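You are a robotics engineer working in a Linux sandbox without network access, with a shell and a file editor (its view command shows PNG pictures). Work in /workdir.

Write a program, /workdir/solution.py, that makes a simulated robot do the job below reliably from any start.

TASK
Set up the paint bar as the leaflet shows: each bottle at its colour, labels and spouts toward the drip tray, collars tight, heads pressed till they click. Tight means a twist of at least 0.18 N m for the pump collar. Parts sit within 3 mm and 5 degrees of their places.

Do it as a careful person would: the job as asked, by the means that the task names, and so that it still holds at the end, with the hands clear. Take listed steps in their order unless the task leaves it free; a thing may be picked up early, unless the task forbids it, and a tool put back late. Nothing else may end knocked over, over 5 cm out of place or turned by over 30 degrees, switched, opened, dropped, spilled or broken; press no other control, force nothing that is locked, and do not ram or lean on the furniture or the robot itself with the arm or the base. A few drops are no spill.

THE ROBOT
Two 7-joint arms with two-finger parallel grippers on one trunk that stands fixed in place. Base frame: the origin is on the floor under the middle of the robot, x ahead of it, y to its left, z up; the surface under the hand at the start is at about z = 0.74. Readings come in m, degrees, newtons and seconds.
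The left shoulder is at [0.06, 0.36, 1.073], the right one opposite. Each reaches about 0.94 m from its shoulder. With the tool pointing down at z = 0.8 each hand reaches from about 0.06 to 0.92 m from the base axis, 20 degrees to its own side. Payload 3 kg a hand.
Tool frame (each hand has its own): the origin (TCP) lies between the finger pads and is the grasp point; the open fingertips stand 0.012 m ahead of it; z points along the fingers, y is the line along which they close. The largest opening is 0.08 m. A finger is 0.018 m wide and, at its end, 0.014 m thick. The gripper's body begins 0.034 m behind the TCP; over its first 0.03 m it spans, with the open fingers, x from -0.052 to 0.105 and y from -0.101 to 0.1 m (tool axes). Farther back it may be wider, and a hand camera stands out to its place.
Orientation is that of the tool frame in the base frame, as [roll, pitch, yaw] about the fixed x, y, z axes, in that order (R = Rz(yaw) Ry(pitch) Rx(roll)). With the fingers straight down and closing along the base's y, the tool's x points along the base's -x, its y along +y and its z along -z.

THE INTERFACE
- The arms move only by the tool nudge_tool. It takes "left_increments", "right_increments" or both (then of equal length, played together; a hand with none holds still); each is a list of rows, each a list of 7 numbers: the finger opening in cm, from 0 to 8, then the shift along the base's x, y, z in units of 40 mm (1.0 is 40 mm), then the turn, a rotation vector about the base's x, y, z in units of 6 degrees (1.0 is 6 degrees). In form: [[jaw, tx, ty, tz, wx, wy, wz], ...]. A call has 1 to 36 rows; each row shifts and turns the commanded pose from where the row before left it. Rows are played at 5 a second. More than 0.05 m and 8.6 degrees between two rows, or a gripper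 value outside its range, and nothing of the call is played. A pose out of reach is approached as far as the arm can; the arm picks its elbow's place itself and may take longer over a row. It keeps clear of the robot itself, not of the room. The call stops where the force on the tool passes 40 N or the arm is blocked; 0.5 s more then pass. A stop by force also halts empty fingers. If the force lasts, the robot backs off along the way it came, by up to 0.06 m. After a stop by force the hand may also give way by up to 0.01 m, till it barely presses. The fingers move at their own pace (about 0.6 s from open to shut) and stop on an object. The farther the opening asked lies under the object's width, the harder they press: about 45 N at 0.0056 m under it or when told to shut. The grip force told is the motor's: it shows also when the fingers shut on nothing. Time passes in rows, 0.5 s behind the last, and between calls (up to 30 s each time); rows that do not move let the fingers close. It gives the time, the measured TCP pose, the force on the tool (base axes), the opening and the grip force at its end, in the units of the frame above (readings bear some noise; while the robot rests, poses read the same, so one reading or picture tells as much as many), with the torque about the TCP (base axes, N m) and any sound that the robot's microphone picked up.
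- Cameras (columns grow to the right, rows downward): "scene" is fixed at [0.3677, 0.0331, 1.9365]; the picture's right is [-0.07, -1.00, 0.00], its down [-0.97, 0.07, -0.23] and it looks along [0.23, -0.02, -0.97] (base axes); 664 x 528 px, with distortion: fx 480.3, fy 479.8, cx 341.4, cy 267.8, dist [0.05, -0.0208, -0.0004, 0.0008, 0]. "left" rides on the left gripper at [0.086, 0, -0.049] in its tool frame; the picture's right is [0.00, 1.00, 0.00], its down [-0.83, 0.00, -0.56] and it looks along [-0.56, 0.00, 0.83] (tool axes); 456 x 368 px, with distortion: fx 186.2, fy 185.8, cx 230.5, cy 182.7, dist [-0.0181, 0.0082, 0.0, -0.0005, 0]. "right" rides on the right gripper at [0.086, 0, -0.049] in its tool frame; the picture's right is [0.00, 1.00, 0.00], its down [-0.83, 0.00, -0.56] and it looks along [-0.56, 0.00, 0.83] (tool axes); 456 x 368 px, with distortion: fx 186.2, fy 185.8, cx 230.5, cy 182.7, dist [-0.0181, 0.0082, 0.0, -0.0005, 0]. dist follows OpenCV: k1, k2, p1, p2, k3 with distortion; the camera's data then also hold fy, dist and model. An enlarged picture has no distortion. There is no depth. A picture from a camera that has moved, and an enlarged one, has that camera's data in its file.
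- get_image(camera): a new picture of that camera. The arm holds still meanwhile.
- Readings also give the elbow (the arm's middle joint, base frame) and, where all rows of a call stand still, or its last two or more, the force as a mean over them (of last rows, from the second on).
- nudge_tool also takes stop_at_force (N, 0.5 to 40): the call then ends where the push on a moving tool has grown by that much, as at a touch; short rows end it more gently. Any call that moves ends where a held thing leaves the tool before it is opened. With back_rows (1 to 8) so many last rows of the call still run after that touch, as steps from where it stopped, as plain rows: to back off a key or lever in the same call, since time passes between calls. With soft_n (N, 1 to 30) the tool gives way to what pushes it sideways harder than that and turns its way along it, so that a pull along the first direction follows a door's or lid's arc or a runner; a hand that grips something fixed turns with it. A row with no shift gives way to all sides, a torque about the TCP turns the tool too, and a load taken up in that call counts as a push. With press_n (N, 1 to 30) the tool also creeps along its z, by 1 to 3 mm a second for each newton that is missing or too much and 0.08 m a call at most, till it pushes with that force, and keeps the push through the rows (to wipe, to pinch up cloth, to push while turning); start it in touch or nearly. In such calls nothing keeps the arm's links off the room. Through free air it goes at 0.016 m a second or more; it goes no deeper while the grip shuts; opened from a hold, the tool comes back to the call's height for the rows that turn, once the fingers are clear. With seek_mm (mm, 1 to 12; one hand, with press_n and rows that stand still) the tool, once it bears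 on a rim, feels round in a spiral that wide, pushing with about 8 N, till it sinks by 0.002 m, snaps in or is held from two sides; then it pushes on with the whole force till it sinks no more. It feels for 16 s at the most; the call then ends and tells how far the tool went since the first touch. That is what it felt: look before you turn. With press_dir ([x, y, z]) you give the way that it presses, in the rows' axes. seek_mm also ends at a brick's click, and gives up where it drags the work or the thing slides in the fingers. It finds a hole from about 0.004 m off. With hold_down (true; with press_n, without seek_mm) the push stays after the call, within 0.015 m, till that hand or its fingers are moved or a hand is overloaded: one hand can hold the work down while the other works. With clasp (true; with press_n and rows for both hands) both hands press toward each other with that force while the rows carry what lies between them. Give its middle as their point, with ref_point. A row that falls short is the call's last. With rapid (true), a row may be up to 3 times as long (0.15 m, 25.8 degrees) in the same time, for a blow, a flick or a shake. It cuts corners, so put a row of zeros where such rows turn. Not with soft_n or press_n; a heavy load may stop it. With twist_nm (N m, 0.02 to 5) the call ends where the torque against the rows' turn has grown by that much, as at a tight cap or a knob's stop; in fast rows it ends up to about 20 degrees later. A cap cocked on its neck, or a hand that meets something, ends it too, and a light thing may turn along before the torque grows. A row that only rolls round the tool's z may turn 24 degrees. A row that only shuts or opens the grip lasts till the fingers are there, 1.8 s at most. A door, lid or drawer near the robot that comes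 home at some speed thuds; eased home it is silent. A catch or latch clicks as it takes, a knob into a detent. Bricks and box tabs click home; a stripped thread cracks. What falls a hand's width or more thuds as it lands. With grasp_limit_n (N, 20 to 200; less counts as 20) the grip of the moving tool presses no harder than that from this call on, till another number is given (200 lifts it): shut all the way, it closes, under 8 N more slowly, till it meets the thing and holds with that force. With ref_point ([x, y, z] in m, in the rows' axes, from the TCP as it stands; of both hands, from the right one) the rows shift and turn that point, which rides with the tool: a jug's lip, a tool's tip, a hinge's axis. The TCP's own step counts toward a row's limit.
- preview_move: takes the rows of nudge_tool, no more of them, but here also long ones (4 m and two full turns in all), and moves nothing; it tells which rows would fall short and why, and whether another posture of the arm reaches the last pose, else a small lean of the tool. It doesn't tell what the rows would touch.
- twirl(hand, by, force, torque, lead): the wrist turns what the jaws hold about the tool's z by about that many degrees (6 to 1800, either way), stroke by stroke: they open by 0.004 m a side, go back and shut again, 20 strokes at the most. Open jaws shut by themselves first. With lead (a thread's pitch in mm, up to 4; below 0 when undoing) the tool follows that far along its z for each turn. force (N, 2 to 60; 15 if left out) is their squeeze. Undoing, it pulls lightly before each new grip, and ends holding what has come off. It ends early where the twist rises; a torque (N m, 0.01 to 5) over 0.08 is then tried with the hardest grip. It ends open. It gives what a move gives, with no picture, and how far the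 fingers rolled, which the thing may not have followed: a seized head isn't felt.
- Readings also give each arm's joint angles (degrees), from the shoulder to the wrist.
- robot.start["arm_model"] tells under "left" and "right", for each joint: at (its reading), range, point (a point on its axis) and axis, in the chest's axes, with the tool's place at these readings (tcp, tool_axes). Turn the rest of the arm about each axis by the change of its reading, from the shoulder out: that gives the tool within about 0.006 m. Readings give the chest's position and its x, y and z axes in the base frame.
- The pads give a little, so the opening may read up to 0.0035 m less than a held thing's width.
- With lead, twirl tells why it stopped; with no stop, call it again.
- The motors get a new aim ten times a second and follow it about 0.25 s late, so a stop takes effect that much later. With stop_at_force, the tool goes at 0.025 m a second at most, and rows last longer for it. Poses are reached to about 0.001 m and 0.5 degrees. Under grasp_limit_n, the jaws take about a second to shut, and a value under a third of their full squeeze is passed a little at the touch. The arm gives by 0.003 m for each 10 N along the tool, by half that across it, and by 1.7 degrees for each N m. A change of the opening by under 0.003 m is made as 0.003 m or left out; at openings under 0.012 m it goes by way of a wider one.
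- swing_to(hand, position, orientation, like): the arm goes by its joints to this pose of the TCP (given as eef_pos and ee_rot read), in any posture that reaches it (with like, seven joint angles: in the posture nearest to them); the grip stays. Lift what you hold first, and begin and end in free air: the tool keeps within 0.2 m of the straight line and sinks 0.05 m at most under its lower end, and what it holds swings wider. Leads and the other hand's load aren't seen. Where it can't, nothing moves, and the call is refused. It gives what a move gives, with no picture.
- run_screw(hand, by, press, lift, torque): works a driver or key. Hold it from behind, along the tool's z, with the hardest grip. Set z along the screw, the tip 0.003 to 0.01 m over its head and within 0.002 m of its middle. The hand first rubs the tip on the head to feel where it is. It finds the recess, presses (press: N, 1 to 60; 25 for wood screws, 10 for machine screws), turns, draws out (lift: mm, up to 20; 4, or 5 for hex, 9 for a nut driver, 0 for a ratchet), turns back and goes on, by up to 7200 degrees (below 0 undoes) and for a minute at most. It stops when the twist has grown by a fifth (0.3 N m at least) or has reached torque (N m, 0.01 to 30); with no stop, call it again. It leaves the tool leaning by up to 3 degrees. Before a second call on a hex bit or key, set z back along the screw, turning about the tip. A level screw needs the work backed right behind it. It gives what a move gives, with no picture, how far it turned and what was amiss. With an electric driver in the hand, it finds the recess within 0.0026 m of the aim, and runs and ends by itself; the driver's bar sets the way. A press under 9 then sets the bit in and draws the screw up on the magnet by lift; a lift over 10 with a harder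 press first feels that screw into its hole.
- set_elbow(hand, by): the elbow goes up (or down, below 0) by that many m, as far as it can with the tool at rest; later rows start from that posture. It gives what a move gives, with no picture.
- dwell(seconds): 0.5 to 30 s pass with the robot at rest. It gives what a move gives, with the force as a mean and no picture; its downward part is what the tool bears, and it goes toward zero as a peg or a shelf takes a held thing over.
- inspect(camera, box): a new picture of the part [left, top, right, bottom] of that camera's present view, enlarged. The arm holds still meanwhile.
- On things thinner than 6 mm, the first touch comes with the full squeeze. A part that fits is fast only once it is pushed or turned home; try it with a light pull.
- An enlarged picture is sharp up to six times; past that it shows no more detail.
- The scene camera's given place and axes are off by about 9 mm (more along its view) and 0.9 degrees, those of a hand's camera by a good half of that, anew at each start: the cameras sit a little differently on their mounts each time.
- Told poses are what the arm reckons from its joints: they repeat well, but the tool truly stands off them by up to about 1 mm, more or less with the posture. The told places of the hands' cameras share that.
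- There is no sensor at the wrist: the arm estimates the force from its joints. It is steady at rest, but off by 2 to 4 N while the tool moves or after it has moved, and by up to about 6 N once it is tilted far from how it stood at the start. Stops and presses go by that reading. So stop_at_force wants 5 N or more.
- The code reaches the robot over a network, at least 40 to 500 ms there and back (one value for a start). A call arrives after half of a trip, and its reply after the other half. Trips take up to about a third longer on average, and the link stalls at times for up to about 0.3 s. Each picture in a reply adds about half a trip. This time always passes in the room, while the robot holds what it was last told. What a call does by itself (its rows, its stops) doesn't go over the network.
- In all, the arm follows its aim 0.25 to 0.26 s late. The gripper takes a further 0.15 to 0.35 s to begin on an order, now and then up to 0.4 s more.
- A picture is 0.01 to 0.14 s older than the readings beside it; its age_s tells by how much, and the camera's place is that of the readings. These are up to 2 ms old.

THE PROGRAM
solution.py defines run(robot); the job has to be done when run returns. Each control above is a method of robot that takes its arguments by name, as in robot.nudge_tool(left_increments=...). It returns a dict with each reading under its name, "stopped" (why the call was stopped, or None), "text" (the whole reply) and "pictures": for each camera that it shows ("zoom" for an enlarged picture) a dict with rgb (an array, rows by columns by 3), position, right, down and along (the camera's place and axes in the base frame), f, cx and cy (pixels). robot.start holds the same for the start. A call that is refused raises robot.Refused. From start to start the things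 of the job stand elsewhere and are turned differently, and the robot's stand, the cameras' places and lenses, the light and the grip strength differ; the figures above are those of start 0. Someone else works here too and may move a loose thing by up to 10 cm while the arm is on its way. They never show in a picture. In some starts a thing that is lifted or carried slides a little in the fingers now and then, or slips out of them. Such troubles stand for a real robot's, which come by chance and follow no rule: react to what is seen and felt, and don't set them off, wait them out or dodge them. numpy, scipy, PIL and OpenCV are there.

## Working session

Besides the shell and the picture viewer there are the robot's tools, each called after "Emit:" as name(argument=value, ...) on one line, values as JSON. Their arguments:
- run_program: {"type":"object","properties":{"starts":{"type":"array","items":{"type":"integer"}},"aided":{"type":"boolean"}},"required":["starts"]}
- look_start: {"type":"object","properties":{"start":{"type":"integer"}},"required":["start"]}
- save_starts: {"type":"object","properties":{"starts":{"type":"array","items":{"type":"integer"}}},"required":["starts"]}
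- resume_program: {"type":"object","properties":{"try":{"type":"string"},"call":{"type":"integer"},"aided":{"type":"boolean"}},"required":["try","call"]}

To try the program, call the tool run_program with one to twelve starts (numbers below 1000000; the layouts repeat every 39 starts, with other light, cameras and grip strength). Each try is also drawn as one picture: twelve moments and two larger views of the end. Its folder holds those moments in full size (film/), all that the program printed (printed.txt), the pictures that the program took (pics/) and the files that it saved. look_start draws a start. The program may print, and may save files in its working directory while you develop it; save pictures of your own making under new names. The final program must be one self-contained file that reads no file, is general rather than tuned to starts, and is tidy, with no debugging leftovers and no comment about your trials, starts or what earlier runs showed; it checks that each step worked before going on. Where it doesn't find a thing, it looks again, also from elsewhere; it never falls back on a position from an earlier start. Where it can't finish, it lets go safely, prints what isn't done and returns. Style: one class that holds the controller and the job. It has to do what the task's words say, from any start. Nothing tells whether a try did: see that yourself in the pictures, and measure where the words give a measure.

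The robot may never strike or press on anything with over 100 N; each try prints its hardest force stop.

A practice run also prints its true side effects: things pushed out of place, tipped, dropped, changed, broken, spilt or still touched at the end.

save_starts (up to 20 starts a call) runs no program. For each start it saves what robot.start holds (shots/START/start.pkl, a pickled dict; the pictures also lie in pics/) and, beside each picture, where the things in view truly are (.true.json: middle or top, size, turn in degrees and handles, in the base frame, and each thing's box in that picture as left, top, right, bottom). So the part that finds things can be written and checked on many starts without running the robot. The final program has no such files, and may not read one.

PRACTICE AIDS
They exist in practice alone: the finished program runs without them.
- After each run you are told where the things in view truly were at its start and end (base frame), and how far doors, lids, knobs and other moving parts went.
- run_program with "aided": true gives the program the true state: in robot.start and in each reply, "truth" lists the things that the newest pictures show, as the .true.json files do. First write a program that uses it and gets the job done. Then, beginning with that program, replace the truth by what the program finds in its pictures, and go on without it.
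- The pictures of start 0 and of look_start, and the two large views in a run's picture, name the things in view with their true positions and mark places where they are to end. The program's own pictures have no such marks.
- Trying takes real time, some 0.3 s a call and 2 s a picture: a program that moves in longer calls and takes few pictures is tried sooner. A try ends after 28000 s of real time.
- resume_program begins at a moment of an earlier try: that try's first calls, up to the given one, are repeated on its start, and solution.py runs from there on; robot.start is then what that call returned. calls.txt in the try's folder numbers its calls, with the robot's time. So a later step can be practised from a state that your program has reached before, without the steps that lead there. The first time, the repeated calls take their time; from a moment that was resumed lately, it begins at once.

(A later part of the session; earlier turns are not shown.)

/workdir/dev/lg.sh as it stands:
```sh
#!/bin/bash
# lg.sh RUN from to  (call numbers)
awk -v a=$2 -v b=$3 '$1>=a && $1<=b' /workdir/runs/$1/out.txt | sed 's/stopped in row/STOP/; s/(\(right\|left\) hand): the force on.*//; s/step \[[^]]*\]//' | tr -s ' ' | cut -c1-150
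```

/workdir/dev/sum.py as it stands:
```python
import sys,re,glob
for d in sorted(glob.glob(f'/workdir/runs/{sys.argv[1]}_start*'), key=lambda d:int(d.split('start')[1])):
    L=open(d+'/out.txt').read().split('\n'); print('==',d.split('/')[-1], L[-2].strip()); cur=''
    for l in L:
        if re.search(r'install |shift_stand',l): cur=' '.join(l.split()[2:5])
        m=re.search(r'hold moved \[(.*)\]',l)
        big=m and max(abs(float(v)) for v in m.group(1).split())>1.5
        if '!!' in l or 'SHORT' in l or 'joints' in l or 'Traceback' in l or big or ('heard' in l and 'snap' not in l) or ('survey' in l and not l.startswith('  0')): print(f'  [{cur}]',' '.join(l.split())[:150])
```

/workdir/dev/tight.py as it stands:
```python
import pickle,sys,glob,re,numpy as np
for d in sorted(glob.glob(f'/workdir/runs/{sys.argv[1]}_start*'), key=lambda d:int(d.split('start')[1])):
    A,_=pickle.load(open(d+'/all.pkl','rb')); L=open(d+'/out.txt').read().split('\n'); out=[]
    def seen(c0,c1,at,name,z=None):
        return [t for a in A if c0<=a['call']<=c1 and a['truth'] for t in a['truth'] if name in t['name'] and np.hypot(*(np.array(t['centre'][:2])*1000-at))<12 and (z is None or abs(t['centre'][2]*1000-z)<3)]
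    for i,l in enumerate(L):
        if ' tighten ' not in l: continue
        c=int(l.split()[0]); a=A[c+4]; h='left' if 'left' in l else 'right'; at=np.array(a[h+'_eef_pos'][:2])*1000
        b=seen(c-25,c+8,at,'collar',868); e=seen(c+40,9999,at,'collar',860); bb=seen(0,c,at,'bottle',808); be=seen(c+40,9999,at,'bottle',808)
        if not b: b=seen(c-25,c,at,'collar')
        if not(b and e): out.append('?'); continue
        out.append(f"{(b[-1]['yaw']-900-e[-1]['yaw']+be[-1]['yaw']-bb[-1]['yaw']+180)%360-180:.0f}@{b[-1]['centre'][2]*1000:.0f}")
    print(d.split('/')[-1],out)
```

Emit:
run_program(starts=[1,7,17,46,41,42,43,45,47,50,52,54], aided=true)

```text
start 1: the program ran to its end; ended at 2000 s after 1069 calls; force stops 0; side effects: none; picture: runs/025_start1/film.png
truly, at the start (base frame, m): paint bar stand middle [0.523, 0.002, 0.761], turned -178.0 degrees; square yellow paint bottle middle [0.443, 0.186, 0.796], turned 75.0 degrees; pump barrel middle [0.87, -0.153, 0.813], turned -64.0 degrees; square blue paint bottle middle [0.703, 0.192, 0.796], turned -26.0 degrees; pump barrel middle [0.901, -0.216, 0.813], turned -64.0 degrees; square green paint bottle middle [0.58, 0.237, 0.796], turned -68.0 degrees; pump barrel middle [0.931, -0.279, 0.813], turned -64.0 degrees; drip tray middle [0.799, 0.243, 0.748], turned -89.0 degrees; steel grate middle [0.586, 0.362, 0.752], turned -176.0 degrees; pump collar middle [0.56, -0.18, 0.748], turned -35.0 degrees; pump head middle [0.776, -0.199, 0.774], turned -64.0 degrees; pump collar middle [0.533, -0.272, 0.748], turned -135.0 degrees; pump head middle [0.806, -0.262, 0.774], turned -64.0 degrees; pump collar middle [0.639, -0.476, 0.748], turned 87.0 degrees; pump head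 middle [0.837, -0.325, 0.774], turned -64.0 degrees; paint bar leaflet middle [0.951, 0.283, 0.873], turned -87.0 degrees
truly, at the end (base frame, m): paint bar stand middle [0.52, -0.001, 0.761], turned -148.0 degrees; square yellow paint bottle middle [0.601, 0.01, 0.808], turned -148.0 degrees; pump barrel middle [0.602, 0.011, 0.841], turned -59.0 degrees; square blue paint bottle middle [0.538, -0.029, 0.808], turned -148.0 degrees; pump barrel middle [0.538, -0.028, 0.841], turned -61.0 degrees; square green paint bottle middle [0.475, -0.068, 0.808], turned -148.0 degrees; pump barrel middle [0.475, -0.069, 0.841], turned -28.0 degrees; drip tray middle [0.5, 0.031, 0.758], turned -148.0 degrees; steel grate middle [0.499, 0.03, 0.766], turned -147.0 degrees; pump collar middle [0.538, -0.029, 0.86], turned 155.0 degrees; pump head middle [0.589, 0.032, 0.905], turned -149.0 degrees; pump collar middle [0.601, 0.01, 0.86], turned 64.0 degrees; pump head middle [0.525, -0.007, 0.905], turned -148.0 degrees; pump collar middle [0.475, -0.068, 0.86], turned 125.0 degrees; pump head middle [0.461, -0.047, 0.905], turned -147.0 degrees
the tray has moved
the tray isn't where it was
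the collar has slipped out of the fingers
The paint bar is set up.

start 7: the program ran to its end; ended at 3114 s after 1443 calls; force stops 0; side effects: none; picture: runs/025_start7/film.png
truly, at the start (base frame, m): paint bar stand middle [0.525, 0.03, 0.761], turned 14.0 degrees; square yellow paint bottle middle [0.483, 0.329, 0.796], turned -167.0 degrees; pump barrel middle [0.889, -0.161, 0.813], turned -99.0 degrees; square blue paint bottle middle [0.582, 0.331, 0.796], turned -143.0 degrees; pump barrel middle [0.878, -0.23, 0.813], turned -99.0 degrees; square green paint bottle middle [0.604, 0.238, 0.796], turned -84.0 degrees; pump barrel middle [0.867, -0.299, 0.813], turned -99.0 degrees; drip tray middle [0.789, 0.258, 0.748], turned -93.0 degrees; steel grate middle [0.688, 0.389, 0.752], turned 107.0 degrees; pump collar middle [0.544, -0.168, 0.748], turned -148.0 degrees; pump head middle [0.786, -0.144, 0.774], turned -99.0 degrees; pump collar middle [0.475, -0.245, 0.748], turned 22.0 degrees; pump head middle [0.774, -0.213, 0.774], turned -99.0 degrees; pump collar middle [0.484, -0.325, 0.748], turned 102.0 degrees; pump head middle [0.763, -0.282, 0.774], turned -99.0 degrees; drying board middle [0.787, -0.215, 0.788], turned -99.0 degrees
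truly, at the end (base frame, m): paint bar stand middle [0.525, 0.031, 0.761], turned 14.0 degrees; square yellow paint bottle middle [0.446, 0.047, 0.808], turned 14.0 degrees; pump barrel middle [0.445, 0.048, 0.841], turned -78.0 degrees; square blue paint bottle middle [0.517, 0.064, 0.808], turned 11.0 degrees; pump barrel middle [0.517, 0.063, 0.841], turned -46.0 degrees; square green paint bottle middle [0.589, 0.081, 0.808], turned 11.0 degrees; pump barrel middle [0.59, 0.081, 0.841], turned -78.0 degrees; drip tray middle [0.533, -0.005, 0.758], turned 13.0 degrees; steel grate middle [0.533, -0.005, 0.766], turned 13.0 degrees; pump collar middle [0.446, 0.047, 0.86], turned 14.0 degrees; pump head middle [0.451, 0.024, 0.905], turned 14.0 degrees; pump collar middle [0.517, 0.064, 0.86], turned -148.0 degrees; pump head middle [0.524, 0.039, 0.906], turned 14.0 degrees; pump collar middle [0.589, 0.081, 0.86], turned -53.0 degrees; pump head middle [0.596, 0.057, 0.905], turned 14.0 degrees
the tray has moved
the tray isn't where it was
the fingers missed the tray
the fingers missed the tray
there is no way to take the tray to its place
there is no way to take the tray to its place
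the fingers missed the tray
the tray isn't where it was
the yellow bottle has slipped out of the fingers
the head has shifted in the fingers
the head has shifted in the fingers
the head has slipped out of the fingers
there is no way to take the head to its place
there is no way to take the head to its place
there is no way to take the head to its place
there is no way to take the head to its place
there is no way to take the head to its place
the head doesn't sit right
the head has slipped out of the fingers
the head doesn't sit right
The paint bar is set up.

start 17: the program ran to its end; ended at 2150 s after 995 calls; force stops 0; side effects: none; picture: runs/025_start17/film.png
truly, at the start (base frame, m): paint bar stand middle [0.641, 0.106, 0.761], turned 62.0 degrees; square yellow paint bottle middle [0.466, 0.346, 0.796], turned 10.0 degrees; pump barrel middle [0.792, -0.137, 0.813], turned -86.0 degrees; square blue paint bottle middle [0.611, 0.455, 0.796], turned -3.0 degrees; pump barrel middle [0.797, -0.207, 0.813], turned -86.0 degrees; square green paint bottle middle [0.712, 0.292, 0.796], turned 6.0 degrees; pump barrel middle [0.803, -0.276, 0.813], turned -86.0 degrees; drip tray middle [0.804, 0.383, 0.748], turned -84.0 degrees; steel grate middle [0.696, 0.473, 0.752], turned -80.0 degrees; pump collar middle [0.511, -0.079, 0.748], turned 90.0 degrees; pump head middle [0.687, -0.145, 0.774], turned -86.0 degrees; pump collar middle [0.615, -0.221, 0.754], turned -86.0 degrees; pump head middle [0.692, -0.215, 0.774], turned -86.0 degrees; pump collar middle [0.498, -0.226, 0.748], turned -54.0 degrees; pump head middle [0.698, -0.285, 0.774], turned -86.0 degrees; drying board middle [0.705, -0.214, 0.788], turned -86.0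 degrees
truly, at the end (base frame, m): paint bar stand middle [0.561, 0.119, 0.761], turned 77.0 degrees; square yellow paint bottle middle [0.511, 0.056, 0.808], turned 77.0 degrees; pump barrel middle [0.512, 0.056, 0.841], turned -72.0 degrees; square blue paint bottle middle [0.528, 0.128, 0.808], turned 77.0 degrees; pump barrel middle [0.529, 0.128, 0.841], turned -43.0 degrees; square green paint bottle middle [0.545, 0.199, 0.808], turned 77.0 degrees; pump barrel middle [0.545, 0.2, 0.841], turned -40.0 degrees; drip tray middle [0.596, 0.112, 0.758], turned -103.0 degrees; steel grate middle [0.597, 0.112, 0.766], turned -103.0 degrees; pump collar middle [0.511, 0.056, 0.86], turned -89.0 degrees; pump head middle [0.536, 0.05, 0.905], turned 77.0 degrees; pump collar middle [0.545, 0.199, 0.86], turned 130.0 degrees; pump head middle [0.553, 0.122, 0.906], turned 77.0 degrees; pump collar middle [0.528, 0.128, 0.86], turned 178.0 degrees; pump head middle [0.569, 0.194, 0.905], turned 76.0 degrees
the collar has slipped out of the fingers
The paint bar is set up.

start 46: the program ran to its end; ended at 1830 s after 926 calls; force stops 0; side effects: none; picture: runs/025_start46/film.png
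truly, at the start (base frame, m): paint bar stand middle [0.525, 0.03, 0.761], turned 14.0 degrees; square yellow paint bottle middle [0.483, 0.329, 0.796], turned -167.0 degrees; pump barrel middle [0.889, -0.161, 0.813], turned -99.0 degrees; square blue paint bottle middle [0.582, 0.331, 0.796], turned -143.0 degrees; pump barrel middle [0.878, -0.23, 0.813], turned -99.0 degrees; square green paint bottle middle [0.604, 0.238, 0.796], turned -84.0 degrees; pump barrel middle [0.867, -0.299, 0.813], turned -99.0 degrees; drip tray middle [0.789, 0.258, 0.748], turned -93.0 degrees; steel grate middle [0.688, 0.389, 0.752], turned 107.0 degrees; pump collar middle [0.544, -0.168, 0.748], turned -148.0 degrees; pump head middle [0.786, -0.144, 0.774], turned -99.0 degrees; pump collar middle [0.475, -0.245, 0.748], turned 22.0 degrees; pump head middle [0.774, -0.213, 0.774], turned -99.0 degrees; pump collar middle [0.484, -0.325, 0.748], turned 102.0 degrees; pump head middle [0.763, -0.282, 0.774], turned -99.0 degrees; drying board middle [0.787, -0.215, 0.788], turned -99.0 degrees
truly, at the end (base frame, m): paint bar stand middle [0.525, 0.031, 0.761], turned 14.0 degrees; square yellow paint bottle middle [0.445, 0.046, 0.808], turned 15.0 degrees; pump barrel middle [0.446, 0.046, 0.841], turned -79.0 degrees; square blue paint bottle middle [0.518, 0.064, 0.808], turned 14.0 degrees; pump barrel middle [0.518, 0.065, 0.841], turned -47.0 degrees; square green paint bottle middle [0.59, 0.081, 0.808], turned 14.0 degrees; pump barrel middle [0.59, 0.082, 0.841], turned -77.0 degrees; drip tray middle [0.534, -0.004, 0.758], turned 14.0 degrees; steel grate middle [0.534, -0.005, 0.766], turned -166.0 degrees; pump collar middle [0.445, 0.046, 0.86], turned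 21.0 degrees; pump head middle [0.452, 0.022, 0.905], turned 14.0 degrees; pump collar middle [0.518, 0.064, 0.86], turned -137.0 degrees; pump head middle [0.525, 0.04, 0.905], turned 14.0 degrees; pump collar middle [0.59, 0.081, 0.86], turned 5.0 degrees; pump head middle [0.596, 0.057, 0.905], turned 14.0 degrees
the collar has slipped out of the fingers
the head doesn't sit right
The paint bar is set up.

start 41: the program ran to its end; ended at 1799 s after 1023 calls; force stops 0; side effects: none; picture: runs/025_start41/film.png
truly, at the start (base frame, m): paint bar stand middle [0.696, 0.085, 0.761], turned 100.0 degrees; square yellow paint bottle middle [0.597, 0.335, 0.796], turned 11.0 degrees; pump barrel middle [0.853, -0.114, 0.813], turned -65.0 degrees; square blue paint bottle middle [0.553, 0.432, 0.796], turned -168.0 degrees; pump barrel middle [0.883, -0.177, 0.813], turned -65.0 degrees; square green paint bottle middle [0.468, 0.329, 0.796], turned 4.0 degrees; pump barrel middle [0.913, -0.24, 0.813], turned -65.0 degrees; drip tray middle [0.792, 0.422, 0.748], turned -92.0 degrees; steel grate middle [0.695, 0.424, 0.752], turned -79.0 degrees; pump collar middle [0.504, 0.081, 0.748], turned -31.0 degrees; pump head middle [0.758, -0.159, 0.774], turned -65.0 degrees; pump collar middle [0.585, -0.147, 0.748], turned -76.0 degrees; pump head middle [0.788, -0.222, 0.774], turned -65.0 degrees; pump collar middle [0.718, -0.355, 0.752], turned -32.0 degrees; pump head middle [0.818, -0.285, 0.774], turned -65.0 degrees; paint bar leaflet middle [0.96, 0.307, 0.873], turned -90.0 degrees
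truly, at the end (base frame, m): paint bar stand middle [0.661, 0.061, 0.761], turned 100.0 degrees; square yellow paint bottle middle [0.64, -0.019, 0.808], turned 100.0 degrees; pump barrel middle [0.641, -0.019, 0.841], turned -50.0 degrees; square blue paint bottle middle [0.628, 0.055, 0.808], turned 100.0 degrees; pump barrel middle [0.628, 0.056, 0.841], turned -81.0 degrees; square green paint bottle middle [0.615, 0.127, 0.808], turned 100.0 degrees; pump barrel middle [0.614, 0.128, 0.841], turned -83.0 degrees; drip tray middle [0.696, 0.067, 0.758], turned 100.0 degrees; steel grate middle [0.696, 0.067, 0.766], turned -80.0 degrees; pump collar middle [0.615, 0.127, 0.86], turned 168.0 degrees; pump head middle [0.666, -0.015, 0.905], turned 100.0 degrees; pump collar middle [0.64, -0.019, 0.86], turned 96.0 degrees; pump head middle [0.652, 0.06, 0.906], turned 100.0 degrees; pump collar middle [0.628, 0.055, 0.86], turned -179.0 degrees; pump head middle [0.639, 0.132, 0.905], turned 100.0 degrees
the green bottle has slipped out of the fingers
The paint bar is set up.

start 42: the program ran to its end; ended at 2466 s after 1249 calls; force stops 0; side effects: none; picture: runs/025_start42/film.png
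truly, at the start (base frame, m): paint bar stand middle [0.747, 0.056, 0.761], turned 99.0 degrees; square yellow paint bottle middle [0.594, 0.383, 0.796], turned -139.0 degrees; pump barrel middle [0.903, -0.219, 0.813], turned -107.0 degrees; square blue paint bottle middle [0.476, 0.392, 0.796], turned -37.0 degrees; pump barrel middle [0.883, -0.286, 0.813], turned -107.0 degrees; square green paint bottle middle [0.662, 0.292, 0.796], turned 164.0 degrees; pump barrel middle [0.862, -0.352, 0.813], turned -107.0 degrees; drip tray middle [0.767, 0.318, 0.748], turned -108.0 degrees; steel grate middle [0.622, 0.514, 0.752], turned 158.0 degrees; pump collar middle [0.574, -0.115, 0.748], turned -21.0 degrees; pump head middle [0.803, -0.188, 0.774], turned -107.0 degrees; pump collar middle [0.681, -0.193, 0.752], turned 156.0 degrees; pump head middle [0.782, -0.255, 0.774], turned -107.0 degrees; pump collar middle [0.495, -0.298, 0.748], turned 11.0 degrees; pump head middle [0.762, -0.321, 0.774], turned -107.0 degrees; drying board middle [0.794, -0.258, 0.788], turned -107.0 degrees
truly, at the end (base frame, m): paint bar stand middle [0.601, 0.08, 0.761], turned 99.0 degrees; square yellow paint bottle middle [0.578, 0.001, 0.808], turned 100.0 degrees; pump barrel middle [0.578, 0.001, 0.841], turned -106.0 degrees; square blue paint bottle middle [0.567, 0.075, 0.808], turned 99.0 degrees; square green paint bottle middle [0.556, 0.147, 0.808], turned 100.0 degrees; pump barrel middle [0.556, 0.148, 0.841], turned -50.0 degrees; drip tray middle [0.637, 0.085, 0.758], turned 99.0 degrees; steel grate middle [0.636, 0.086, 0.766], turned 99.0 degrees; pump collar middle [0.556, 0.147, 0.86], turned -177.0 degrees; pump head middle [0.603, 0.005, 0.905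], turned 99.0 degrees; pump collar middle [0.567, 0.075, 0.86], turned 0.0 degrees; pump head middle [0.593, 0.079, 0.905], turned 99.0 degrees; pump collar middle [0.578, 0.001, 0.86], turned -152.0 degrees; pump head middle [0.581, 0.152, 0.905], turned 99.0 degrees
the barrel doesn't go into its place
the barrel has shifted in the fingers
the head has shifted in the fingers
the head has shifted in the fingers
the head has slipped out of the fingers
there is no way to take the head to its place
there is no way to take the head to its place
there is no way to take the head to its place
there is no way to take the head to its place
there is no way to take the head to its place
The paint bar is set up.

start 43: the program ran to its end; ended at 1655 s after 903 calls; force stops 0; side effects: none; picture: runs/025_start43/film.png
truly, at the start (base frame, m): paint bar stand middle [0.743, 0.047, 0.761], turned -85.0 degrees; square yellow paint bottle middle [0.63, 0.319, 0.796], turned -5.0 degrees; pump barrel middle [0.812, -0.206, 0.813], turned -97.0 degrees; square blue paint bottle middle [0.515, 0.387, 0.796], turned 37.0 degrees; pump barrel middle [0.803, -0.275, 0.813], turned -97.0 degrees; square green paint bottle middle [0.61, 0.236, 0.796], turned 12.0 degrees; pump barrel middle [0.795, -0.345, 0.813], turned -97.0 degrees; drip tray middle [0.762, 0.332, 0.748], turned -90.0 degrees; steel grate middle [0.568, 0.075, 0.752], turned 125.0 degrees; pump collar middle [0.587, -0.072, 0.748], turned 58.0 degrees; pump head middle [0.707, -0.193, 0.774], turned -97.0 degrees; pump collar middle [0.414, -0.166, 0.748], turned -154.0 degrees; pump head middle [0.699, -0.262, 0.774], turned -97.0 degrees; pump collar middle [0.599, -0.371, 0.753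], turned 106.0 degrees; pump head middle [0.69, -0.332, 0.774], turned -97.0 degrees; drying board middle [0.711, -0.264, 0.788], turned -97.0 degrees
truly, at the end (base frame, m): paint bar stand middle [0.44, 0.041, 0.761], turned -56.0 degrees; square yellow paint bottle middle [0.427, 0.122, 0.808], turned -56.0 degrees; pump barrel middle [0.427, 0.123, 0.841], turned -57.0 degrees; square blue paint bottle middle [0.469, 0.06, 0.808], turned -55.0 degrees; pump barrel middle [0.469, 0.06, 0.841], turned -57.0 degrees; square green paint bottle middle [0.511, -0.001, 0.808], turned -56.0 degrees; pump barrel middle [0.512, -0.001, 0.841], turned -57.0 degrees; drip tray middle [0.411, 0.02, 0.758], turned -55.0 degrees; steel grate middle [0.41, 0.02, 0.766], turned 125.0 degrees; pump collar middle [0.511, -0.001, 0.86], turned -116.0 degrees; pump head middle [0.406, 0.109, 0.905], turned -56.0 degrees; pump collar middle [0.427, 0.122, 0.86], turned 43.0 degrees; pump head middle [0.448, 0.046, 0.905], turned -56.0 degrees; pump collar middle [0.469, 0.06, 0.86], turned -28.0 degrees; pump head middle [0.491, -0.015, 0.905], turned -55.0 degrees
The paint bar is set up.

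start 45: the program ran to its end; ended at 1908 s after 875 calls; force stops 0; side effects: none; picture: runs/025_start45/film.png
truly, at the start (base frame, m): paint bar stand middle [0.753, 0.008, 0.761], turned -180.0 degrees; square yellow paint bottle middle [0.614, 0.184, 0.796], turned 58.0 degrees; pump barrel middle [0.806, -0.13, 0.813], turned -83.0 degrees; square blue paint bottle middle [0.61, 0.371, 0.796], turned -116.0 degrees; pump barrel middle [0.815, -0.199, 0.813], turned -83.0 degrees; square green paint bottle middle [0.766, 0.198, 0.796], turned -146.0 degrees; pump barrel middle [0.824, -0.269, 0.813], turned -83.0 degrees; drip tray middle [0.766, 0.42, 0.748], turned -89.0 degrees; steel grate middle [0.478, 0.519, 0.752], turned 20.0 degrees; pump collar middle [0.617, -0.135, 0.754], turned 19.0 degrees; pump head middle [0.702, -0.143, 0.774], turned -83.0 degrees; pump collar middle [0.543, -0.249, 0.748], turned -167.0 degrees; pump head middle [0.711, -0.212, 0.774], turned -83.0 degrees; pump collar middle [0.646, -0.406, 0.748], turned 32.0 degrees; pump head middle [0.719, -0.282, 0.774], turned -83.0 degrees; drying board middle [0.723, -0.211, 0.788], turned -83.0 degrees
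truly, at the end (base frame, m): paint bar stand middle [0.501, -0.001, 0.761], turned -150.0 degrees; square yellow paint bottle middle [0.582, 0.007, 0.808], turned -150.0 degrees; pump barrel middle [0.582, 0.006, 0.841], turned -59.0 degrees; square blue paint bottle middle [0.518, -0.03, 0.808], turned -150.0 degrees; pump barrel middle [0.519, -0.03, 0.841], turned -61.0 degrees; square green paint bottle middle [0.454, -0.066, 0.808], turned -151.0 degrees; pump barrel middle [0.453, -0.066, 0.841], turned -63.0 degrees; drip tray middle [0.483, 0.03, 0.758], turned -150.0 degrees; steel grate middle [0.483, 0.03, 0.766], turned 29.0 degrees; pump collar middle [0.454, -0.066, 0.86], turned -151.0 degrees; pump head middle [0.57, 0.028, 0.906], turned -151.0 degrees; pump collar middle [0.582, 0.007, 0.86], turned 24.0 degrees; pump head middle [0.506, -0.008, 0.906], turned -151.0 degrees; pump collar middle [0.518, -0.03, 0.86], turned -118.0 degrees; pump head middle [0.441, -0.044, 0.905], turned -150.0 degrees
the grate doesn't sit right
The paint bar is set up.

start 47: the program ran to its end; ended at 1585 s after 891 calls; force stops 0; side effects: none; picture: runs/025_start47/film.png
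truly, at the start (base frame, m): paint bar stand middle [0.763, -0.018, 0.761], turned 180.0 degrees; square yellow paint bottle middle [0.629, 0.368, 0.796], turned -39.0 degrees; pump barrel middle [0.878, -0.158, 0.813], turned -70.0 degrees; square blue paint bottle middle [0.436, 0.318, 0.796], turned 133.0 degrees; pump barrel middle [0.902, -0.223, 0.813], turned -70.0 degrees; square green paint bottle middle [0.729, 0.202, 0.796], turned -65.0 degrees; pump barrel middle [0.927, -0.289, 0.813], turned -70.0 degrees; drip tray middle [0.832, 0.326, 0.748], turned -90.0 degrees; steel grate middle [0.759, 0.377, 0.752], turned 84.0 degrees; pump collar middle [0.571, -0.039, 0.748], turned -50.0 degrees; pump head middle [0.779, -0.194, 0.774], turned -70.0 degrees; pump collar middle [0.596, -0.131, 0.748], turned 127.0 degrees; pump head middle [0.804, -0.26, 0.774], turned -70.0 degrees; pump collar middle [0.544, -0.334, 0.748], turned 27.0 degrees; pump head middle [0.828, -0.325, 0.774], turned -70.0 degrees; drying board middle [0.816, -0.255, 0.788], turned -70.0 degrees
truly, at the end (base frame, m): paint bar stand middle [0.52, 0.12, 0.761], turned -150.0 degrees; square yellow paint bottle middle [0.601, 0.128, 0.808], turned -150.0 degrees; pump barrel middle [0.602, 0.129, 0.841], turned -61.0 degrees; square blue paint bottle middle [0.537, 0.091, 0.808], turned -150.0 degrees; pump barrel middle [0.537, 0.092, 0.841], turned -61.0 degrees; square green paint bottle middle [0.472, 0.054, 0.808], turned -150.0 degrees; pump barrel middle [0.472, 0.055, 0.841], turned -31.0 degrees; drip tray middle [0.503, 0.152, 0.758], turned -150.0 degrees; steel grate middle [0.502, 0.153, 0.766], turned 30.0 degrees; pump collar middle [0.537, 0.091, 0.86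], turned 129.0 degrees; pump head middle [0.589, 0.151, 0.905], turned -150.0 degrees; pump collar middle [0.472, 0.054, 0.86], turned -58.0 degrees; pump head middle [0.525, 0.114, 0.905], turned -151.0 degrees; pump collar middle [0.601, 0.128, 0.86], turned -134.0 degrees; pump head middle [0.459, 0.077, 0.905], turned -151.0 degrees
The paint bar is set up.

start 50: the program ran to its end; ended at 1805 s after 923 calls; force stops 0; side effects: none; picture: runs/025_start50/film.png
truly, at the start (base frame, m): paint bar stand middle [0.706, 0.054, 0.761], turned -3.0 degrees; square yellow paint bottle middle [0.546, 0.364, 0.796], turned 160.0 degrees; pump barrel middle [0.856, -0.103, 0.813], turned -77.0 degrees; square blue paint bottle middle [0.705, 0.372, 0.796], turned 66.0 degrees; pump barrel middle [0.871, -0.171, 0.813], turned -77.0 degrees; square green paint bottle middle [0.497, 0.187, 0.796], turned -164.0 degrees; pump barrel middle [0.886, -0.239, 0.813], turned -77.0 degrees; drip tray middle [0.797, 0.302, 0.748], turned -87.0 degrees; steel grate middle [0.629, 0.31, 0.752], turned -89.0 degrees; pump collar middle [0.464, -0.128, 0.748], turned 136.0 degrees; pump head middle [0.753, -0.126, 0.774], turned -77.0 degrees; pump collar middle [0.692, -0.211, 0.754], turned -77.0 degrees; pump head middle [0.768, -0.194, 0.774], turned -77.0 degrees; pump collar middle [0.574, -0.252, 0.748], turned 79.0 degrees; pump head middle [0.784, -0.262, 0.774], turned -77.0 degrees; drying board middle [0.781, -0.191, 0.788], turned -77.0 degrees
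truly, at the end (base frame, m): paint bar stand middle [0.581, 0.041, 0.761], turned 12.0 degrees; square yellow paint bottle middle [0.502, 0.059, 0.808], turned 12.0 degrees; pump barrel middle [0.502, 0.06, 0.841], turned -48.0 degrees; square blue paint bottle middle [0.575, 0.075, 0.808], turned 12.0 degrees; pump barrel middle [0.575, 0.075, 0.841], turned -78.0 degrees; square green paint bottle middle [0.647, 0.09, 0.808], turned 12.0 degrees; pump barrel middle [0.647, 0.091, 0.841], turned -59.0 degrees; drip tray middle [0.589, 0.007, 0.758], turned -168.0 degrees; steel grate middle [0.59, 0.006, 0.766], turned -168.0 degrees; pump collar middle [0.502, 0.059, 0.86], turned -38.0 degrees; pump head middle [0.508, 0.036, 0.905], turned 14.0 degrees; pump collar middle [0.647, 0.09, 0.86], turned 117.0 degrees; pump head middle [0.58, 0.05, 0.905], turned 12.0 degrees; pump collar middle [0.575, 0.075, 0.86], turned -82.0 degrees; pump head middle [0.652, 0.066, 0.904], turned 12.0 degrees
The paint bar is set up.

start 52: the program ran to its end; ended at 1783 s after 940 calls; force stops 0; side effects: none; picture: runs/025_start52/film.png
truly, at the start (base frame, m): paint bar stand middle [0.729, 0.068, 0.761], turned -55.0 degrees; square yellow paint bottle middle [0.468, 0.361, 0.796], turned 107.0 degrees; pump barrel middle [0.809, -0.217, 0.813], turned -97.0 degrees; square blue paint bottle middle [0.575, 0.467, 0.796], turned 151.0 degrees; pump barrel middle [0.8, -0.286, 0.813], turned -97.0 degrees; square green paint bottle middle [0.562, 0.267, 0.796], turned -30.0 degrees; pump barrel middle [0.791, -0.355, 0.813], turned -97.0 degrees; drip tray middle [0.774, 0.346, 0.748], turned -101.0 degrees; steel grate middle [0.669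, 0.357, 0.752], turned 77.0 degrees; pump collar middle [0.554, -0.027, 0.748], turned 35.0 degrees; pump head middle [0.705, -0.203, 0.774], turned -97.0 degrees; pump collar middle [0.463, -0.153, 0.748], turned -39.0 degrees; pump head middle [0.696, -0.273, 0.774], turned -97.0 degrees; pump collar middle [0.617, -0.287, 0.754], turned 164.0 degrees; pump head middle [0.687, -0.342, 0.774], turned -97.0 degrees; paint bar leaflet middle [0.964, 0.33, 0.873], turned -90.0 degrees
truly, at the end (base frame, m): paint bar stand middle [0.46, 0.14, 0.761], turned -55.0 degrees; square yellow paint bottle middle [0.446, 0.221, 0.808], turned -57.0 degrees; pump barrel middle [0.446, 0.221, 0.841], turned -58.0 degrees; square blue paint bottle middle [0.488, 0.161, 0.808], turned -55.0 degrees; pump barrel middle [0.489, 0.161, 0.841], turned -57.0 degrees; square green paint bottle middle [0.531, 0.099, 0.808], turned -55.0 degrees; pump barrel middle [0.531, 0.099, 0.841], turned -54.0 degrees; drip tray middle [0.431, 0.12, 0.758], turned -55.0 degrees; steel grate middle [0.431, 0.12, 0.766], turned 125.0 degrees; pump collar middle [0.531, 0.099, 0.86], turned -158.0 degrees; pump head middle [0.426, 0.206, 0.905], turned -55.0 degrees; pump collar middle [0.488, 0.161, 0.86], turned 154.0 degrees; pump head middle [0.468, 0.147, 0.906], turned -55.0 degrees; pump collar middle [0.446, 0.221, 0.86], turned 30.0 degrees; pump head middle [0.51, 0.084, 0.904], turned -55.0 degrees
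the head doesn't sit right
the head doesn't sit right
The paint bar is set up.

start 54: the program ran to its end; ended at 1684 s after 881 calls; force stops 0; side effects: none; picture: runs/025_start54/film.png
truly, at the start (base frame, m): paint bar stand middle [0.644, 0.132, 0.761], turned -64.0 degrees; square yellow paint bottle middle [0.492, 0.383, 0.796], turned 71.0 degrees; pump barrel middle [0.834, -0.111, 0.813], turned -93.0 degrees; square blue paint bottle middle [0.482, 0.505, 0.796], turned -63.0 degrees; pump barrel middle [0.831, -0.181, 0.813], turned -93.0 degrees; square green paint bottle middle [0.605, 0.323, 0.796], turned -73.0 degrees; pump barrel middle [0.827, -0.251, 0.813], turned -93.0 degrees; drip tray middle [0.782, 0.487, 0.748], turned -62.0 degrees; steel grate middle [0.608, 0.512, 0.752], turned -84.0 degrees; pump collar middle [0.479, -0.028, 0.748], turned -78.0 degrees; pump head middle [0.729, -0.106, 0.774], turned -93.0 degrees; pump collar middle [0.651, -0.132, 0.754], turned -3.0 degrees; pump head middle [0.725, -0.176, 0.774], turned -93.0 degrees; pump collar middle [0.638, -0.295, 0.753], turned -42.0 degrees; pump head middle [0.722, -0.246, 0.774], turned -93.0 degrees; drying board middle [0.738, -0.176, 0.788], turned -93.0 degrees
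truly, at the end (base frame, m): paint bar stand middle [0.56, 0.12, 0.761], turned -50.0 degrees; square yellow paint bottle middle [0.538, 0.199, 0.808], turned -50.0 degrees; pump barrel middle [0.538, 0.2, 0.841], turned -50.0 degrees; square blue paint bottle middle [0.587, 0.142, 0.808], turned -50.0 degrees; pump barrel middle [0.587, 0.142, 0.841], turned -53.0 degrees; square green paint bottle middle [0.633, 0.086, 0.808], turned -50.0 degrees; pump barrel middle [0.634, 0.086, 0.841], turned -50.0 degrees; drip tray middle [0.532, 0.096, 0.758], turned -50.0 degrees; steel grate middle [0.531, 0.096, 0.766], turned -50.0 degrees; pump collar middle [0.633, 0.086, 0.86], turned 108.0 degrees; pump head middle [0.519, 0.184, 0.905], turned -50.0 degrees; pump collar middle [0.587, 0.142, 0.86], turned -177.0 degrees; pump head middle [0.568, 0.125, 0.905], turned -49.0 degrees; pump collar middle [0.538, 0.199, 0.86], turned 156.0 degrees; pump head middle [0.615, 0.07, 0.905], turned -49.0 degrees
The paint bar is set up.
```

```bash
cd /workdir && cp dev/p1_vision.py dev/v1_p1.py && cp dev/p2_job.py dev/v1_p2.py; python3 dev/sum.py 025 | grep -v "joints\|survey$" | cut -c1-150; python3 dev/tight.py 025
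```

```text
== 025_start1 1069  2000  end; real 1653 cpu 85
  [shift_stand plan(right cost] 120 237 !! the tray has moved
  [install tray3] 135 263 !! the tray isn't where it was
  [install tray3] 183 370 hold moved [ 0.9 -0.7 -2.1 0.6 -1. 0.3]
  [install grate4] 217 434 hold moved [ 0.2 -0.2 -5.4 0.4 0. 0.1]
  [install collar8] 494 964 hold moved [-0.1 0.2 -4.5 0.1 0. -0. ]
  [install collar9] 614 1179 . right 26 [ 599.7 -291.4 942.1] F [0.4, 1.2, -0.2] T [-0.24, 0.19, 0.12] w 0.0 stopped in row 14 (right hand): the held 
  [install collar9] 614 1179 !! the collar has slipped out of the fingers
== 025_start7 1443  3113  end; real 2292 cpu 250
  [install tray3] 64 148 !! the tray has moved
  [install tray3] 79 176 !! the tray isn't where it was
  [install tray3] 153 380 !! the fingers missed the tray
  [install tray3] 186 459 !! the fingers missed the tray
  [install tray3] 201 495 !! there is no way to take the tray to its place
  [install tray3] 214 536 !! there is no way to take the tray to its place
  [install tray3] 246 627 !! the fingers missed the tray
  [install tray3] 261 662 !! the tray isn't where it was
  [install tray3] 312 793 hold moved [-0.2 -0.3 -2.2 0.1 0.1 0.5]
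  [install yellow bottle5] 385 936 . left 36 [481.1 318.8 997.7] F [0.6, 0.8, -0.2] T [-0.11, 0.02, -0.06] w 0.0 stopped in row 6 (left hand): the hel
  [install yellow bottle5] 385 936 !! the yellow bottle has slipped out of the fingers
  [install barrel13] 649 1518 hold moved [-0.2 0.3 -2.6 0.5 -0.3 -0. ]
  [install head15] 1080 2371 !! the head has shifted in the fingers
  [install head15] 1082 2378 !! the head has shifted in the fingers
  [install head15] 1083 2381 !! the head has slipped out of the fingers
  [install head15] 1126 2474 !! there is no way to take the head to its place
  [install head15] 1135 2495 !! there is no way to take the head to its place
  [install head15] 1144 2517 !! there is no way to take the head to its place
  [install head15] 1153 2538 !! there is no way to take the head to its place
  [install head15] 1162 2560 !! there is no way to take the head to its place
  [install head16] 1218 2656 !! the head doesn't sit right
  [install head15] 1296 2823 . swing_to ['heard: thud, thud']
  [install head15] 1296 2823 !! the head has slipped out of the fingers
  [install head15] 1412 3054 !! the head doesn't sit right
== 025_start17 995  2150  end; real 1745 cpu 62
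  [shift_stand plan(right cost] 125 285 hold moved [ -0.3 0.2 -12. 0.7 0.7 0. ]
  [install collar8] 414 931 . left 19 [ 499.9 -172. 942.6] F [0.5, -0.6, -0.5] T [0.0, 0.07, 0.08] w 0.0 stopped in row 9 (left hand): the held thing 
  [install collar8] 414 931 !! the collar has slipped out of the fingers
== 025_start41 1023  1799  end; real 1501 cpu 68
  [install green bottle7] 278 487 . left 25 [505.5 277.4 997.8] F [0.0, 0.6, -0.7] T [-0.15, 0.06, 0.07] w 0.0 stopped in row 9 (left hand): the held 
  [install green bottle7] 278 487 !! the green bottle has slipped out of the fingers
== 025_start42 1249  2466  end; real 1983 cpu 102
  [shift_stand plan(left cost] 129 254 hold moved [-0.9 -0.5 -2.1 -1.2 0.4 0.2]
  [install barrel11] 363 722 !! the barrel doesn't go into its place
  [install barrel11] 396 792 !! the barrel has shifted in the fingers
  [install barrel11] 486 981 hold moved [ 2.2 0.3 -3.1 1. -4.7 0. ]
  [install head14] 941 1850 !! the head has shifted in the fingers
  [install head14] 945 1862 !! the head has shifted in the fingers
  [install head14] 1001 1981 . right 30 [ 434.2 -287.8 947.2] F [-2.1, 0.1, -1.4] T [-0.16, -0.06, -0.04] w 0.0 stopped in row 13 (right hand): the he
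  [install head14] 1001 1981 !! the head has slipped out of the fingers
  [install head14] 1044 2065 !! there is no way to take the head to its place
  [install head14] 1053 2086 !! there is no way to take the head to its place
  [install head14] 1062 2106 !! there is no way to take the head to its place
  [install head14] 1071 2126 !! there is no way to take the head to its place
  [install head14] 1079 2145 !! there is no way to take the head to its place
== 025_start43 903  1655  end; real 1414 cpu 54
  [shift_stand plan(left cost] 133 262 hold moved [ 0.4 0.8 -3.6 1.9 -0.7 -0. ]
== 025_start45 875  1908  end; real 1566 cpu 58
  [install grate4] 174 386 !! the grate doesn't sit right
  [install head15] 800 1754 hold moved [-0.7 0.8 0.8 1.8 0.8 -0.3]
== 025_start46 926  1829  end; real 1504 cpu 57
  [install collar10] 592 1210 . right 24 [ 525. -167.4 942.3] F [-0.9, 0.2, -0.5] T [-0.29, -0.23, 0.0] w 0.0056 stopped in row 13 (right hand): the h
  [install collar10] 592 1210 !! the collar has slipped out of the fingers
  [install head14] 787 1571 !! the head doesn't sit right
== 025_start47 891  1584  end; real 1333 cpu 54
  [install collar10] 657 1181 hold moved [-0.6 0.4 0.3 3.9 2. -0. ]
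== 025_start50 923  1805  end; real 1492 cpu 56
  [shift_stand plan(left cost] 125 261 hold moved [-0.2 -1.2 -2.6 -1.2 1. -0.2]
== 025_start52 940  1783  end; real 1474 cpu 57
  [install head14] 824 1577 !! the head doesn't sit right
  [install head15] 886 1680 !! the head doesn't sit right
  [install head16] 907 1727 hold moved [ 3.3 2.2 -3.6 5. -7.7 -0.1]
== 025_start54 881  1684  end; real 1462 cpu 55
  [install head16] 842 1619 hold moved [ 1. 1. -0.1 2.2 -2.4 -0.2]
025_start1 ['13@868', '13@868', '-11@868']
025_start7 ['14@868', '9@868', '10@868']
025_start17 ['12@868', '11@868', '-61@868']
025_start41 ['-11@868', '13@868', '-11@868']
025_start42 ['-10@868', '10@868', '10@868']
025_start43 ['14@868', '-36@868', '13@868']
025_start45 ['9@868', '-14@868', '-15@868']
025_start46 ['10@868', '-60@868', '-11@868']
025_start47 ['-12@868', '-36@868', '15@868']
025_start50 ['-38@868', '10@868', '8@868']
025_start52 ['12@868', '13@868', '13@868']
025_start54 ['11@868', '-36@868', '11@868']
```

```bash
cd /workdir && dev/lg.sh 025_start7 60 312 | grep "tray" | sed 's/fit#//; s/ at / /' | awk '!/ q 0\.[0-5]/' | cut -c1-135 | head -60
```

```text
 62 141 21 tray n2 q 0.82/0.63 [788.1 254.9 740. ] 86.8 err [-0.9 -3.1 0. ] dyaw -0.2 tilt 0.0/0
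 62 141 22 tray n2 q 0.95/0.90 [788.4 258.1 739.9] 86.8 err [-0.6 0.1 -0.1] dyaw -0.2 tilt 0.0/0
 62 141 take tray3 plan(left cost 1.7 [ 0. 24.4 20. ] head 180 lean 0 yaw 180)
 64 148 !! the tray has moved
 66 152 install tray3
 79 176 30 tray n2 q 0.63/0.07 [775.6 240.1 739.8] 86.6 err [ 1.6 40.1 -0.2] dyaw -0.4 tilt 0.0/0
 79 176 !! the tray isn't where it was
 79 176 install tray3
 79 176 hunt tray3
106 238 62 tray n3 q 0.97/0.94 [774.3 199.9 739.2] 86.4 err [ 0.1 -0. -0.8] dyaw -0.6 tilt 1.9/0
106 238 63 tray n3 q 0.83/0.80 [773.1 199.8 740.8] 86.6 err [ 0.4 -0.2 0.7] dyaw -0.4 tilt 9.4/0
106 238 65 tray n3 q 1.00/0.35 [775.7 200. 759.8] 86.7 err [ 2.7 -0.1 3.9] dyaw -0.3 tilt 173.1/0
112 258 69 tray n3 q 0.62/0.09 [775.4 236.2 740.3] -93.4 err [ 1.4 36.2 0.3] dyaw -0.4 tilt 0.4/0
112 258 70 tray n3 q 0.67/0.08 [774. 226.7 740.9] 86.7 err [ 1.5 26.7 0.8] dyaw -0.3 tilt 11.0/0
112 258 72 tray n3 q 0.90/0.35 [777.3 236.1 760.5] 86.7 err [ 3.9 36. 4.5] dyaw -0.3 tilt 175.5/0
118 278 76 tray n3 q 0.64/0.10 [771.6 165.3 739.7] -93.4 err [ -2.4 -34.6 -0.3] dyaw -0.4 tilt 0.3/0
118 278 77 tray n3 q 0.62/0.10 [771.3 166.6 740.5] 86.6 err [ -1.4 -33.4 0.4] dyaw -0.4 tilt 10.0/0
118 278 79 tray n3 q 0.77/0.11 [769.9 163.9 750.6] -93.3 err [ -4. -36.2 -5.4] dyaw -0.3 tilt 179.0/0
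124 296 83 tray n3 q 0.75/0.69 [688.2 386.5 727.5] -73.1 err [-84.6 186.9 -12.6] dyaw 19.9 tilt 9.3/0
124 296 85 tray n3 q 0.61/0.54 [703.1 362.1 776.2] 107.8 err [-63.3 164.6 27.7] dyaw 20.8 tilt 93.4/0
124 296 86 tray n3 q 0.90/0.75 [692.9 386. 753.6] 107.4 err [-80.9 185.8 -2.4] dyaw 20.4 tilt 178.5/0
132 324 92 tray n2 q 0.67/0.62 [690.5 381.3 733.8] 107.0 err [-83.4 180.7 -6.2] dyaw 20.0 tilt 3.9/0
132 324 93 tray n2 q 0.62/0.40 [683.6 372.1 744.7] 107.0 err [-87. 173.1 3.8] dyaw 20.0 tilt 26.0/0
132 324 95 tray n2 q 0.93/0.35 [689.8 393.2 756.1] 107.6 err [-84.2 193.2 0.1] dyaw 20.6 tilt 179.9/0
136 338 102 tray n2 q 1.00/0.80 [689.6 385.8 755.9] 107.3 err [-84.4 185.9 -0.1] dyaw 20.3 tilt 179.3/0
136 338 plan_pass tray3 
144 364 take tray3 plan(left cost 1.3 [75.1 0. 0. ] head -0 lean 179 yaw 0)
153 380 !! the fingers missed the tray
155 383 install tray3
164 401 112 tray n2 q 0.71/0.32 [685.6 393.9 732. ] -73.5 err [-87.4 194.3 -8.1] dyaw 19.5 tilt 7.3/0
164 401 115 tray n2 q 1.00/0.35 [688.7 395.6 756.1] -73.3 err [-85.3 195.5 0.1] dyaw 19.7 tilt 179.7/0
168 415 119 tray n2 q 0.64/0.56 [690.6 378.5 736.5] 106.8 err [-83.3 178.5 -3.5] dyaw 19.8 tilt 1.1/0
168 415 122 tray n2 q 0.95/0.80 [691.2 385.5 756. ] 107.0 err [-82.8 185.4 -0. ] dyaw 20.0 tilt 179.2/0
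168 415 plan_pass tray3 
176 442 take tray3 plan(left cost 2.6 [74.9 0. 0. ] head -0 lean 179 yaw 0)
186 459 !! the fingers missed the tray
188 462 install tray3
197 480 132 tray n2 q 0.68/0.32 [685.5 378.9 737.4] -73.8 err [-87. 179.3 -2.7] dyaw 19.2 tilt 11.1/0
197 480 134 tray n2 q 0.80/0.35 [697.4 379.5 765.4] 106.9 err [-69. 181.8 17.5] dyaw 19.9 tilt 89.6/0
197 480 135 tray n2 q 0.97/0.35 [693.9 390.4 755.5] -73.8 err [-80. 190.6 -0.5] dyaw 19.2 tilt 178.6/0
201 495 139 tray n2 q 0.70/0.44 [685.9 378.1 736.5] -73.0 err [-87.7 178.1 -3.5] dyaw 20.0 tilt 2.9/0
201 495 140 tray n2 q 0.60/0.48 [684.6 368.5 748.4] 105.8 err [-86.2 169.6 7.7] dyaw 18.8 tilt 24.8/0
201 495 141 tray n2 q 0.85/0.23 [690.6 377.9 763.6] 105.9 err [-75.7 180. 15.5] dyaw 18.9 tilt 90.8/0
201 495 142 tray n2 q 0.99/0.75 [694.5 386.9 753.6] -73.7 err [-78.9 187. -2.4] dyaw 19.3 tilt 175.5/0
201 495 plan_pass tray3 
201 495 !! there is no way to take the tray to its place
201 495 install tray3
210 521 148 tray n2 q 0.69/0.62 [690.9 381.9 731.2] -73.1 err [-82.5 181.5 -8.9] dyaw 19.9 tilt 5.3/0
210 521 149 tray n2 q 0.67/0.37 [682.4 398.5 741.6] 106.3 err [-88.4 199.2 0.9] dyaw 19.3 tilt 24.1/0
210 521 150 tray n2 q 0.71/0.35 [702.7 375.1 760.3] 105.6 err [-63.6 177.3 12.2] dyaw 18.6 tilt 90.8/0
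210 521 151 tray n2 q 1.00/0.35 [693.7 383.4 765. ] -73.8 err [-80.3 183.4 9. ] dyaw 19.2 tilt 179.9/0
214 536 155 tray n2 q 0.72/0.45 [682.2 392.5 735.7] -74.2 err [-90.8 193. -4.4] dyaw 18.8 tilt 7.6/0
214 536 156 tray n2 q 0.67/0.45 [680.2 392.6 741.1] 106.7 err [-91.5 193.1 0.7] dyaw 19.7 tilt 17.1/0
214 536 157 tray n2 q 0.61/0.35 [684.5 386.3 775.9] -73.8 err [-97.1 184. 27.7] dyaw 19.2 tilt 91.3/0
214 536 158 tray n2 q 0.64/0.52 [693.1 387.2 756.3] -73.5 err [-80.8 187.3 0.3] dyaw 19.5 tilt 179.1/0
214 536 plan_pass tray3 
214 536 !! there is no way to take the tray to its place
214 536 install tray3
222 562 164 tray n2 q 0.64/0.38 [686.2 392.9 729.3] -73.7 err [-86.1 193.7 -10.9] dyaw 19.3 tilt 13.3/0
222 562 166 tray n2 q 0.67/0.35 [691.5 398.9 774.6] 106.9 err [-74.9 201.2 26.5] dyaw 19.9 tilt 90.3/0
```

```bash
cd /workdir && dev/lg.sh 025_start42 296 400 | grep -v "fit#.* \(board\|leaflet\|stand\)" | sed 's/fit#//; s/ at / /' | cut -c1-135 | head -70
```

```text
298 579 . right 9 [ 904.1 -218.7 856.4] F [-3.3, -1.3, 0.6] T [0.12, -0.01, 0.11] w 0.0357 
301 586 put barrel11 right 180
304 592 95 barrel n1 q 0.50/0.34 [579.3 0.5 969.2] -80.8 err [ 1.3 0.5 18.7] tilt 0.1/0
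304 592 hold moved [-0. 0. 0. 0.1 0.1 0. ]
306 592 98 bottle n1 q 0.61/0.50 [579.1 0.9 751.7] 98.6 err [ 0.2 -0.1 -0.3] dyaw -0.4 tilt 0.2/0
306 592 99 bottle n3 q 0.69/0.65 [579. 0.7 751.9] 98.9 err [ 0.1 -0.2 -0.1] dyaw -0.1 tilt 0.2/0
310 603 . right 30 [579.3 1.8 903.5] F [-1.0, -1.1, 0.3] T [-0.08, 0.03, 0.16] w 0.0072 STOP 26 
319 624 102 bottle n2 q 0.61/0.57 [579.1 0.8 752.4] 99.5 err [ 0.2 -0. 0.4] dyaw 0.5 tilt 0.2/0
319 624 103 bottle n2 q 0.61/0.57 [579.1 0.8 752.4] 99.5 err [ 0.2 -0. 0.4] dyaw 0.5 tilt 0.2/0
321 630 104 barrel n1 q 0.43/0.34 [578. 1.1 970.7] -80.5 err [-1. -0. 19.2] tilt 0.3/2
321 630 hold moved [-0. 0. 0. 0. 0. 0.]
323 630 107 bottle n1 q 0.93/0.74 [578.5 0.5 752.4] 99.4 err [-0.6 -0.4 0.4] dyaw 0.4 tilt 0.1/0
323 630 108 bottle n3 q 0.67/0.65 [579.1 0.8 751.1] 99.6 err [ 0.2 -0.1 -0.9] dyaw 0.6 tilt 0.2/0
327 642 . right 30 [579.1 1.1 904.1] F [-1.7, -0.5, 1.1] T [-0.07, 0.11, 0.09] w 0.0072 STOP 25 
336 662 111 bottle n2 q 0.64/0.61 [579.2 1. 752.2] 99.8 err [0.3 0.1 0.2] dyaw 0.8 tilt 0.2/0
336 662 112 bottle n2 q 0.64/0.61 [579.2 1. 752.2] 99.8 err [0.3 0.1 0.2] dyaw 0.8 tilt 0.2/0
338 669 113 barrel n1 q 0.44/0.34 [578.9 1.1 970.4] -80.4 err [-0.1 -0.1 18.9] tilt 0.3/2
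338 669 hold moved [0. 0.1 0.1 0.1 0. 0. ]
340 669 116 bottle n1 q 0.46/0.31 [579. 0.6 752.2] 99.4 err [ 0.1 -0.3 0.2] dyaw 0.4 tilt 0.2/0
340 669 117 bottle n1 q 0.39/0.27 [578.6 0.5 752.1] 99.8 err [-0.4 -0.5 0.1] dyaw 0.8 tilt 0.1/0
344 680 . right 30 [579.2 1.6 904. ] F [-1.3, -0.8, 0.6] T [-0.09, 0.12, 0.17] w 0.0072 STOP 26 
354 701 120 bottle n2 q 0.58/0.53 [579. 1. 751.7] 99.6 err [ 0.2 0.1 -0.3] dyaw 0.6 tilt 0.2/0
354 701 121 bottle n2 q 0.58/0.53 [579. 1. 751.7] 99.6 err [ 0.2 0.1 -0.3] dyaw 0.6 tilt 0.2/0
356 708 122 barrel n1 q 0.50/0.34 [576.6 1.4 969.9] -80.6 err [-0.7 0.1 19.4] tilt 1.1/1
356 708 hold moved [-0.3 -0. 0.5 -0.1 0.9 -0. ]
358 708 125 bottle n1 q 0.48/0.29 [579.5 0.9 751.7] 100.2 err [ 0.7 0.1 -0.3] dyaw 1.2 tilt 0.3/0
358 708 126 bottle n1 q 0.80/0.72 [578.1 0.2 751.7] 99.9 err [-1. -0.7 -0.3] dyaw 0.9 tilt 0.1/0
358 708 127 bottle n3 q 0.52/0.48 [579. 1. 751.3] 99.6 err [ 0.2 0.1 -0.7] dyaw 0.6 tilt 0.2/0
362 719 . right 30 [579.2 1. 903.9] F [-2.0, -1.1, 0.2] T [0.02, 0.02, 0.03] w 0.0072 STOP 25 
363 722 !! the barrel doesn't go into its place
363 722 set_down right barrel11
363 722 put barrel11 right
365 727 128 barrel n1 q 0.45/0.34 [ 904.9 -217.9 940.2] -106.9 err [ 0.9 -0.8 19.7] tilt 0.2/0
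365 727 hold moved [-0. -0. 0.1 -0.1 0.1 -0. ]
369 737 . right 30 [ 904.5 -218.5 876.1] F [-2.1, 0.2, -0.1] T [-0.24, 0.06, 0.09] w 0.007 STOP 26 
380 759 135 barrel n1 q 0.50/0.34 [ 904.2 -219.7 940.2] -107.0 err [-0.8 0.3 20.7] tilt 0.1/2
380 759 hold moved [-0. -0. -0.1 -0.1 -0. -0. ]
385 769 . right 30 [ 904.5 -219.2 876.4] F [-2.3, -0.5, 1.8] T [-0.18, 0.12, 0.12] w 0.007 STOP 26 
396 792 142 barrel n1 q 0.33/0.33 [ 904.1 -220.7 941.1] -106.9 err [ 1.1 -0.8 23.6] tilt 0.2/1
396 792 hold moved [ 0. 0. 0. 0. -0. -0.]
396 792 !! the barrel has shifted in the fingers
398 801 . joints [-43.4, -28.6, 87.7, 160.8, -54.4, 5.8, 118.8]
399 803 . right 11 [ 380. -119.7 867.8] F [-1.9, -0.5, 0.8] T [-0.11, 0.02, 0.15] w 0.007 STOP 3 
```

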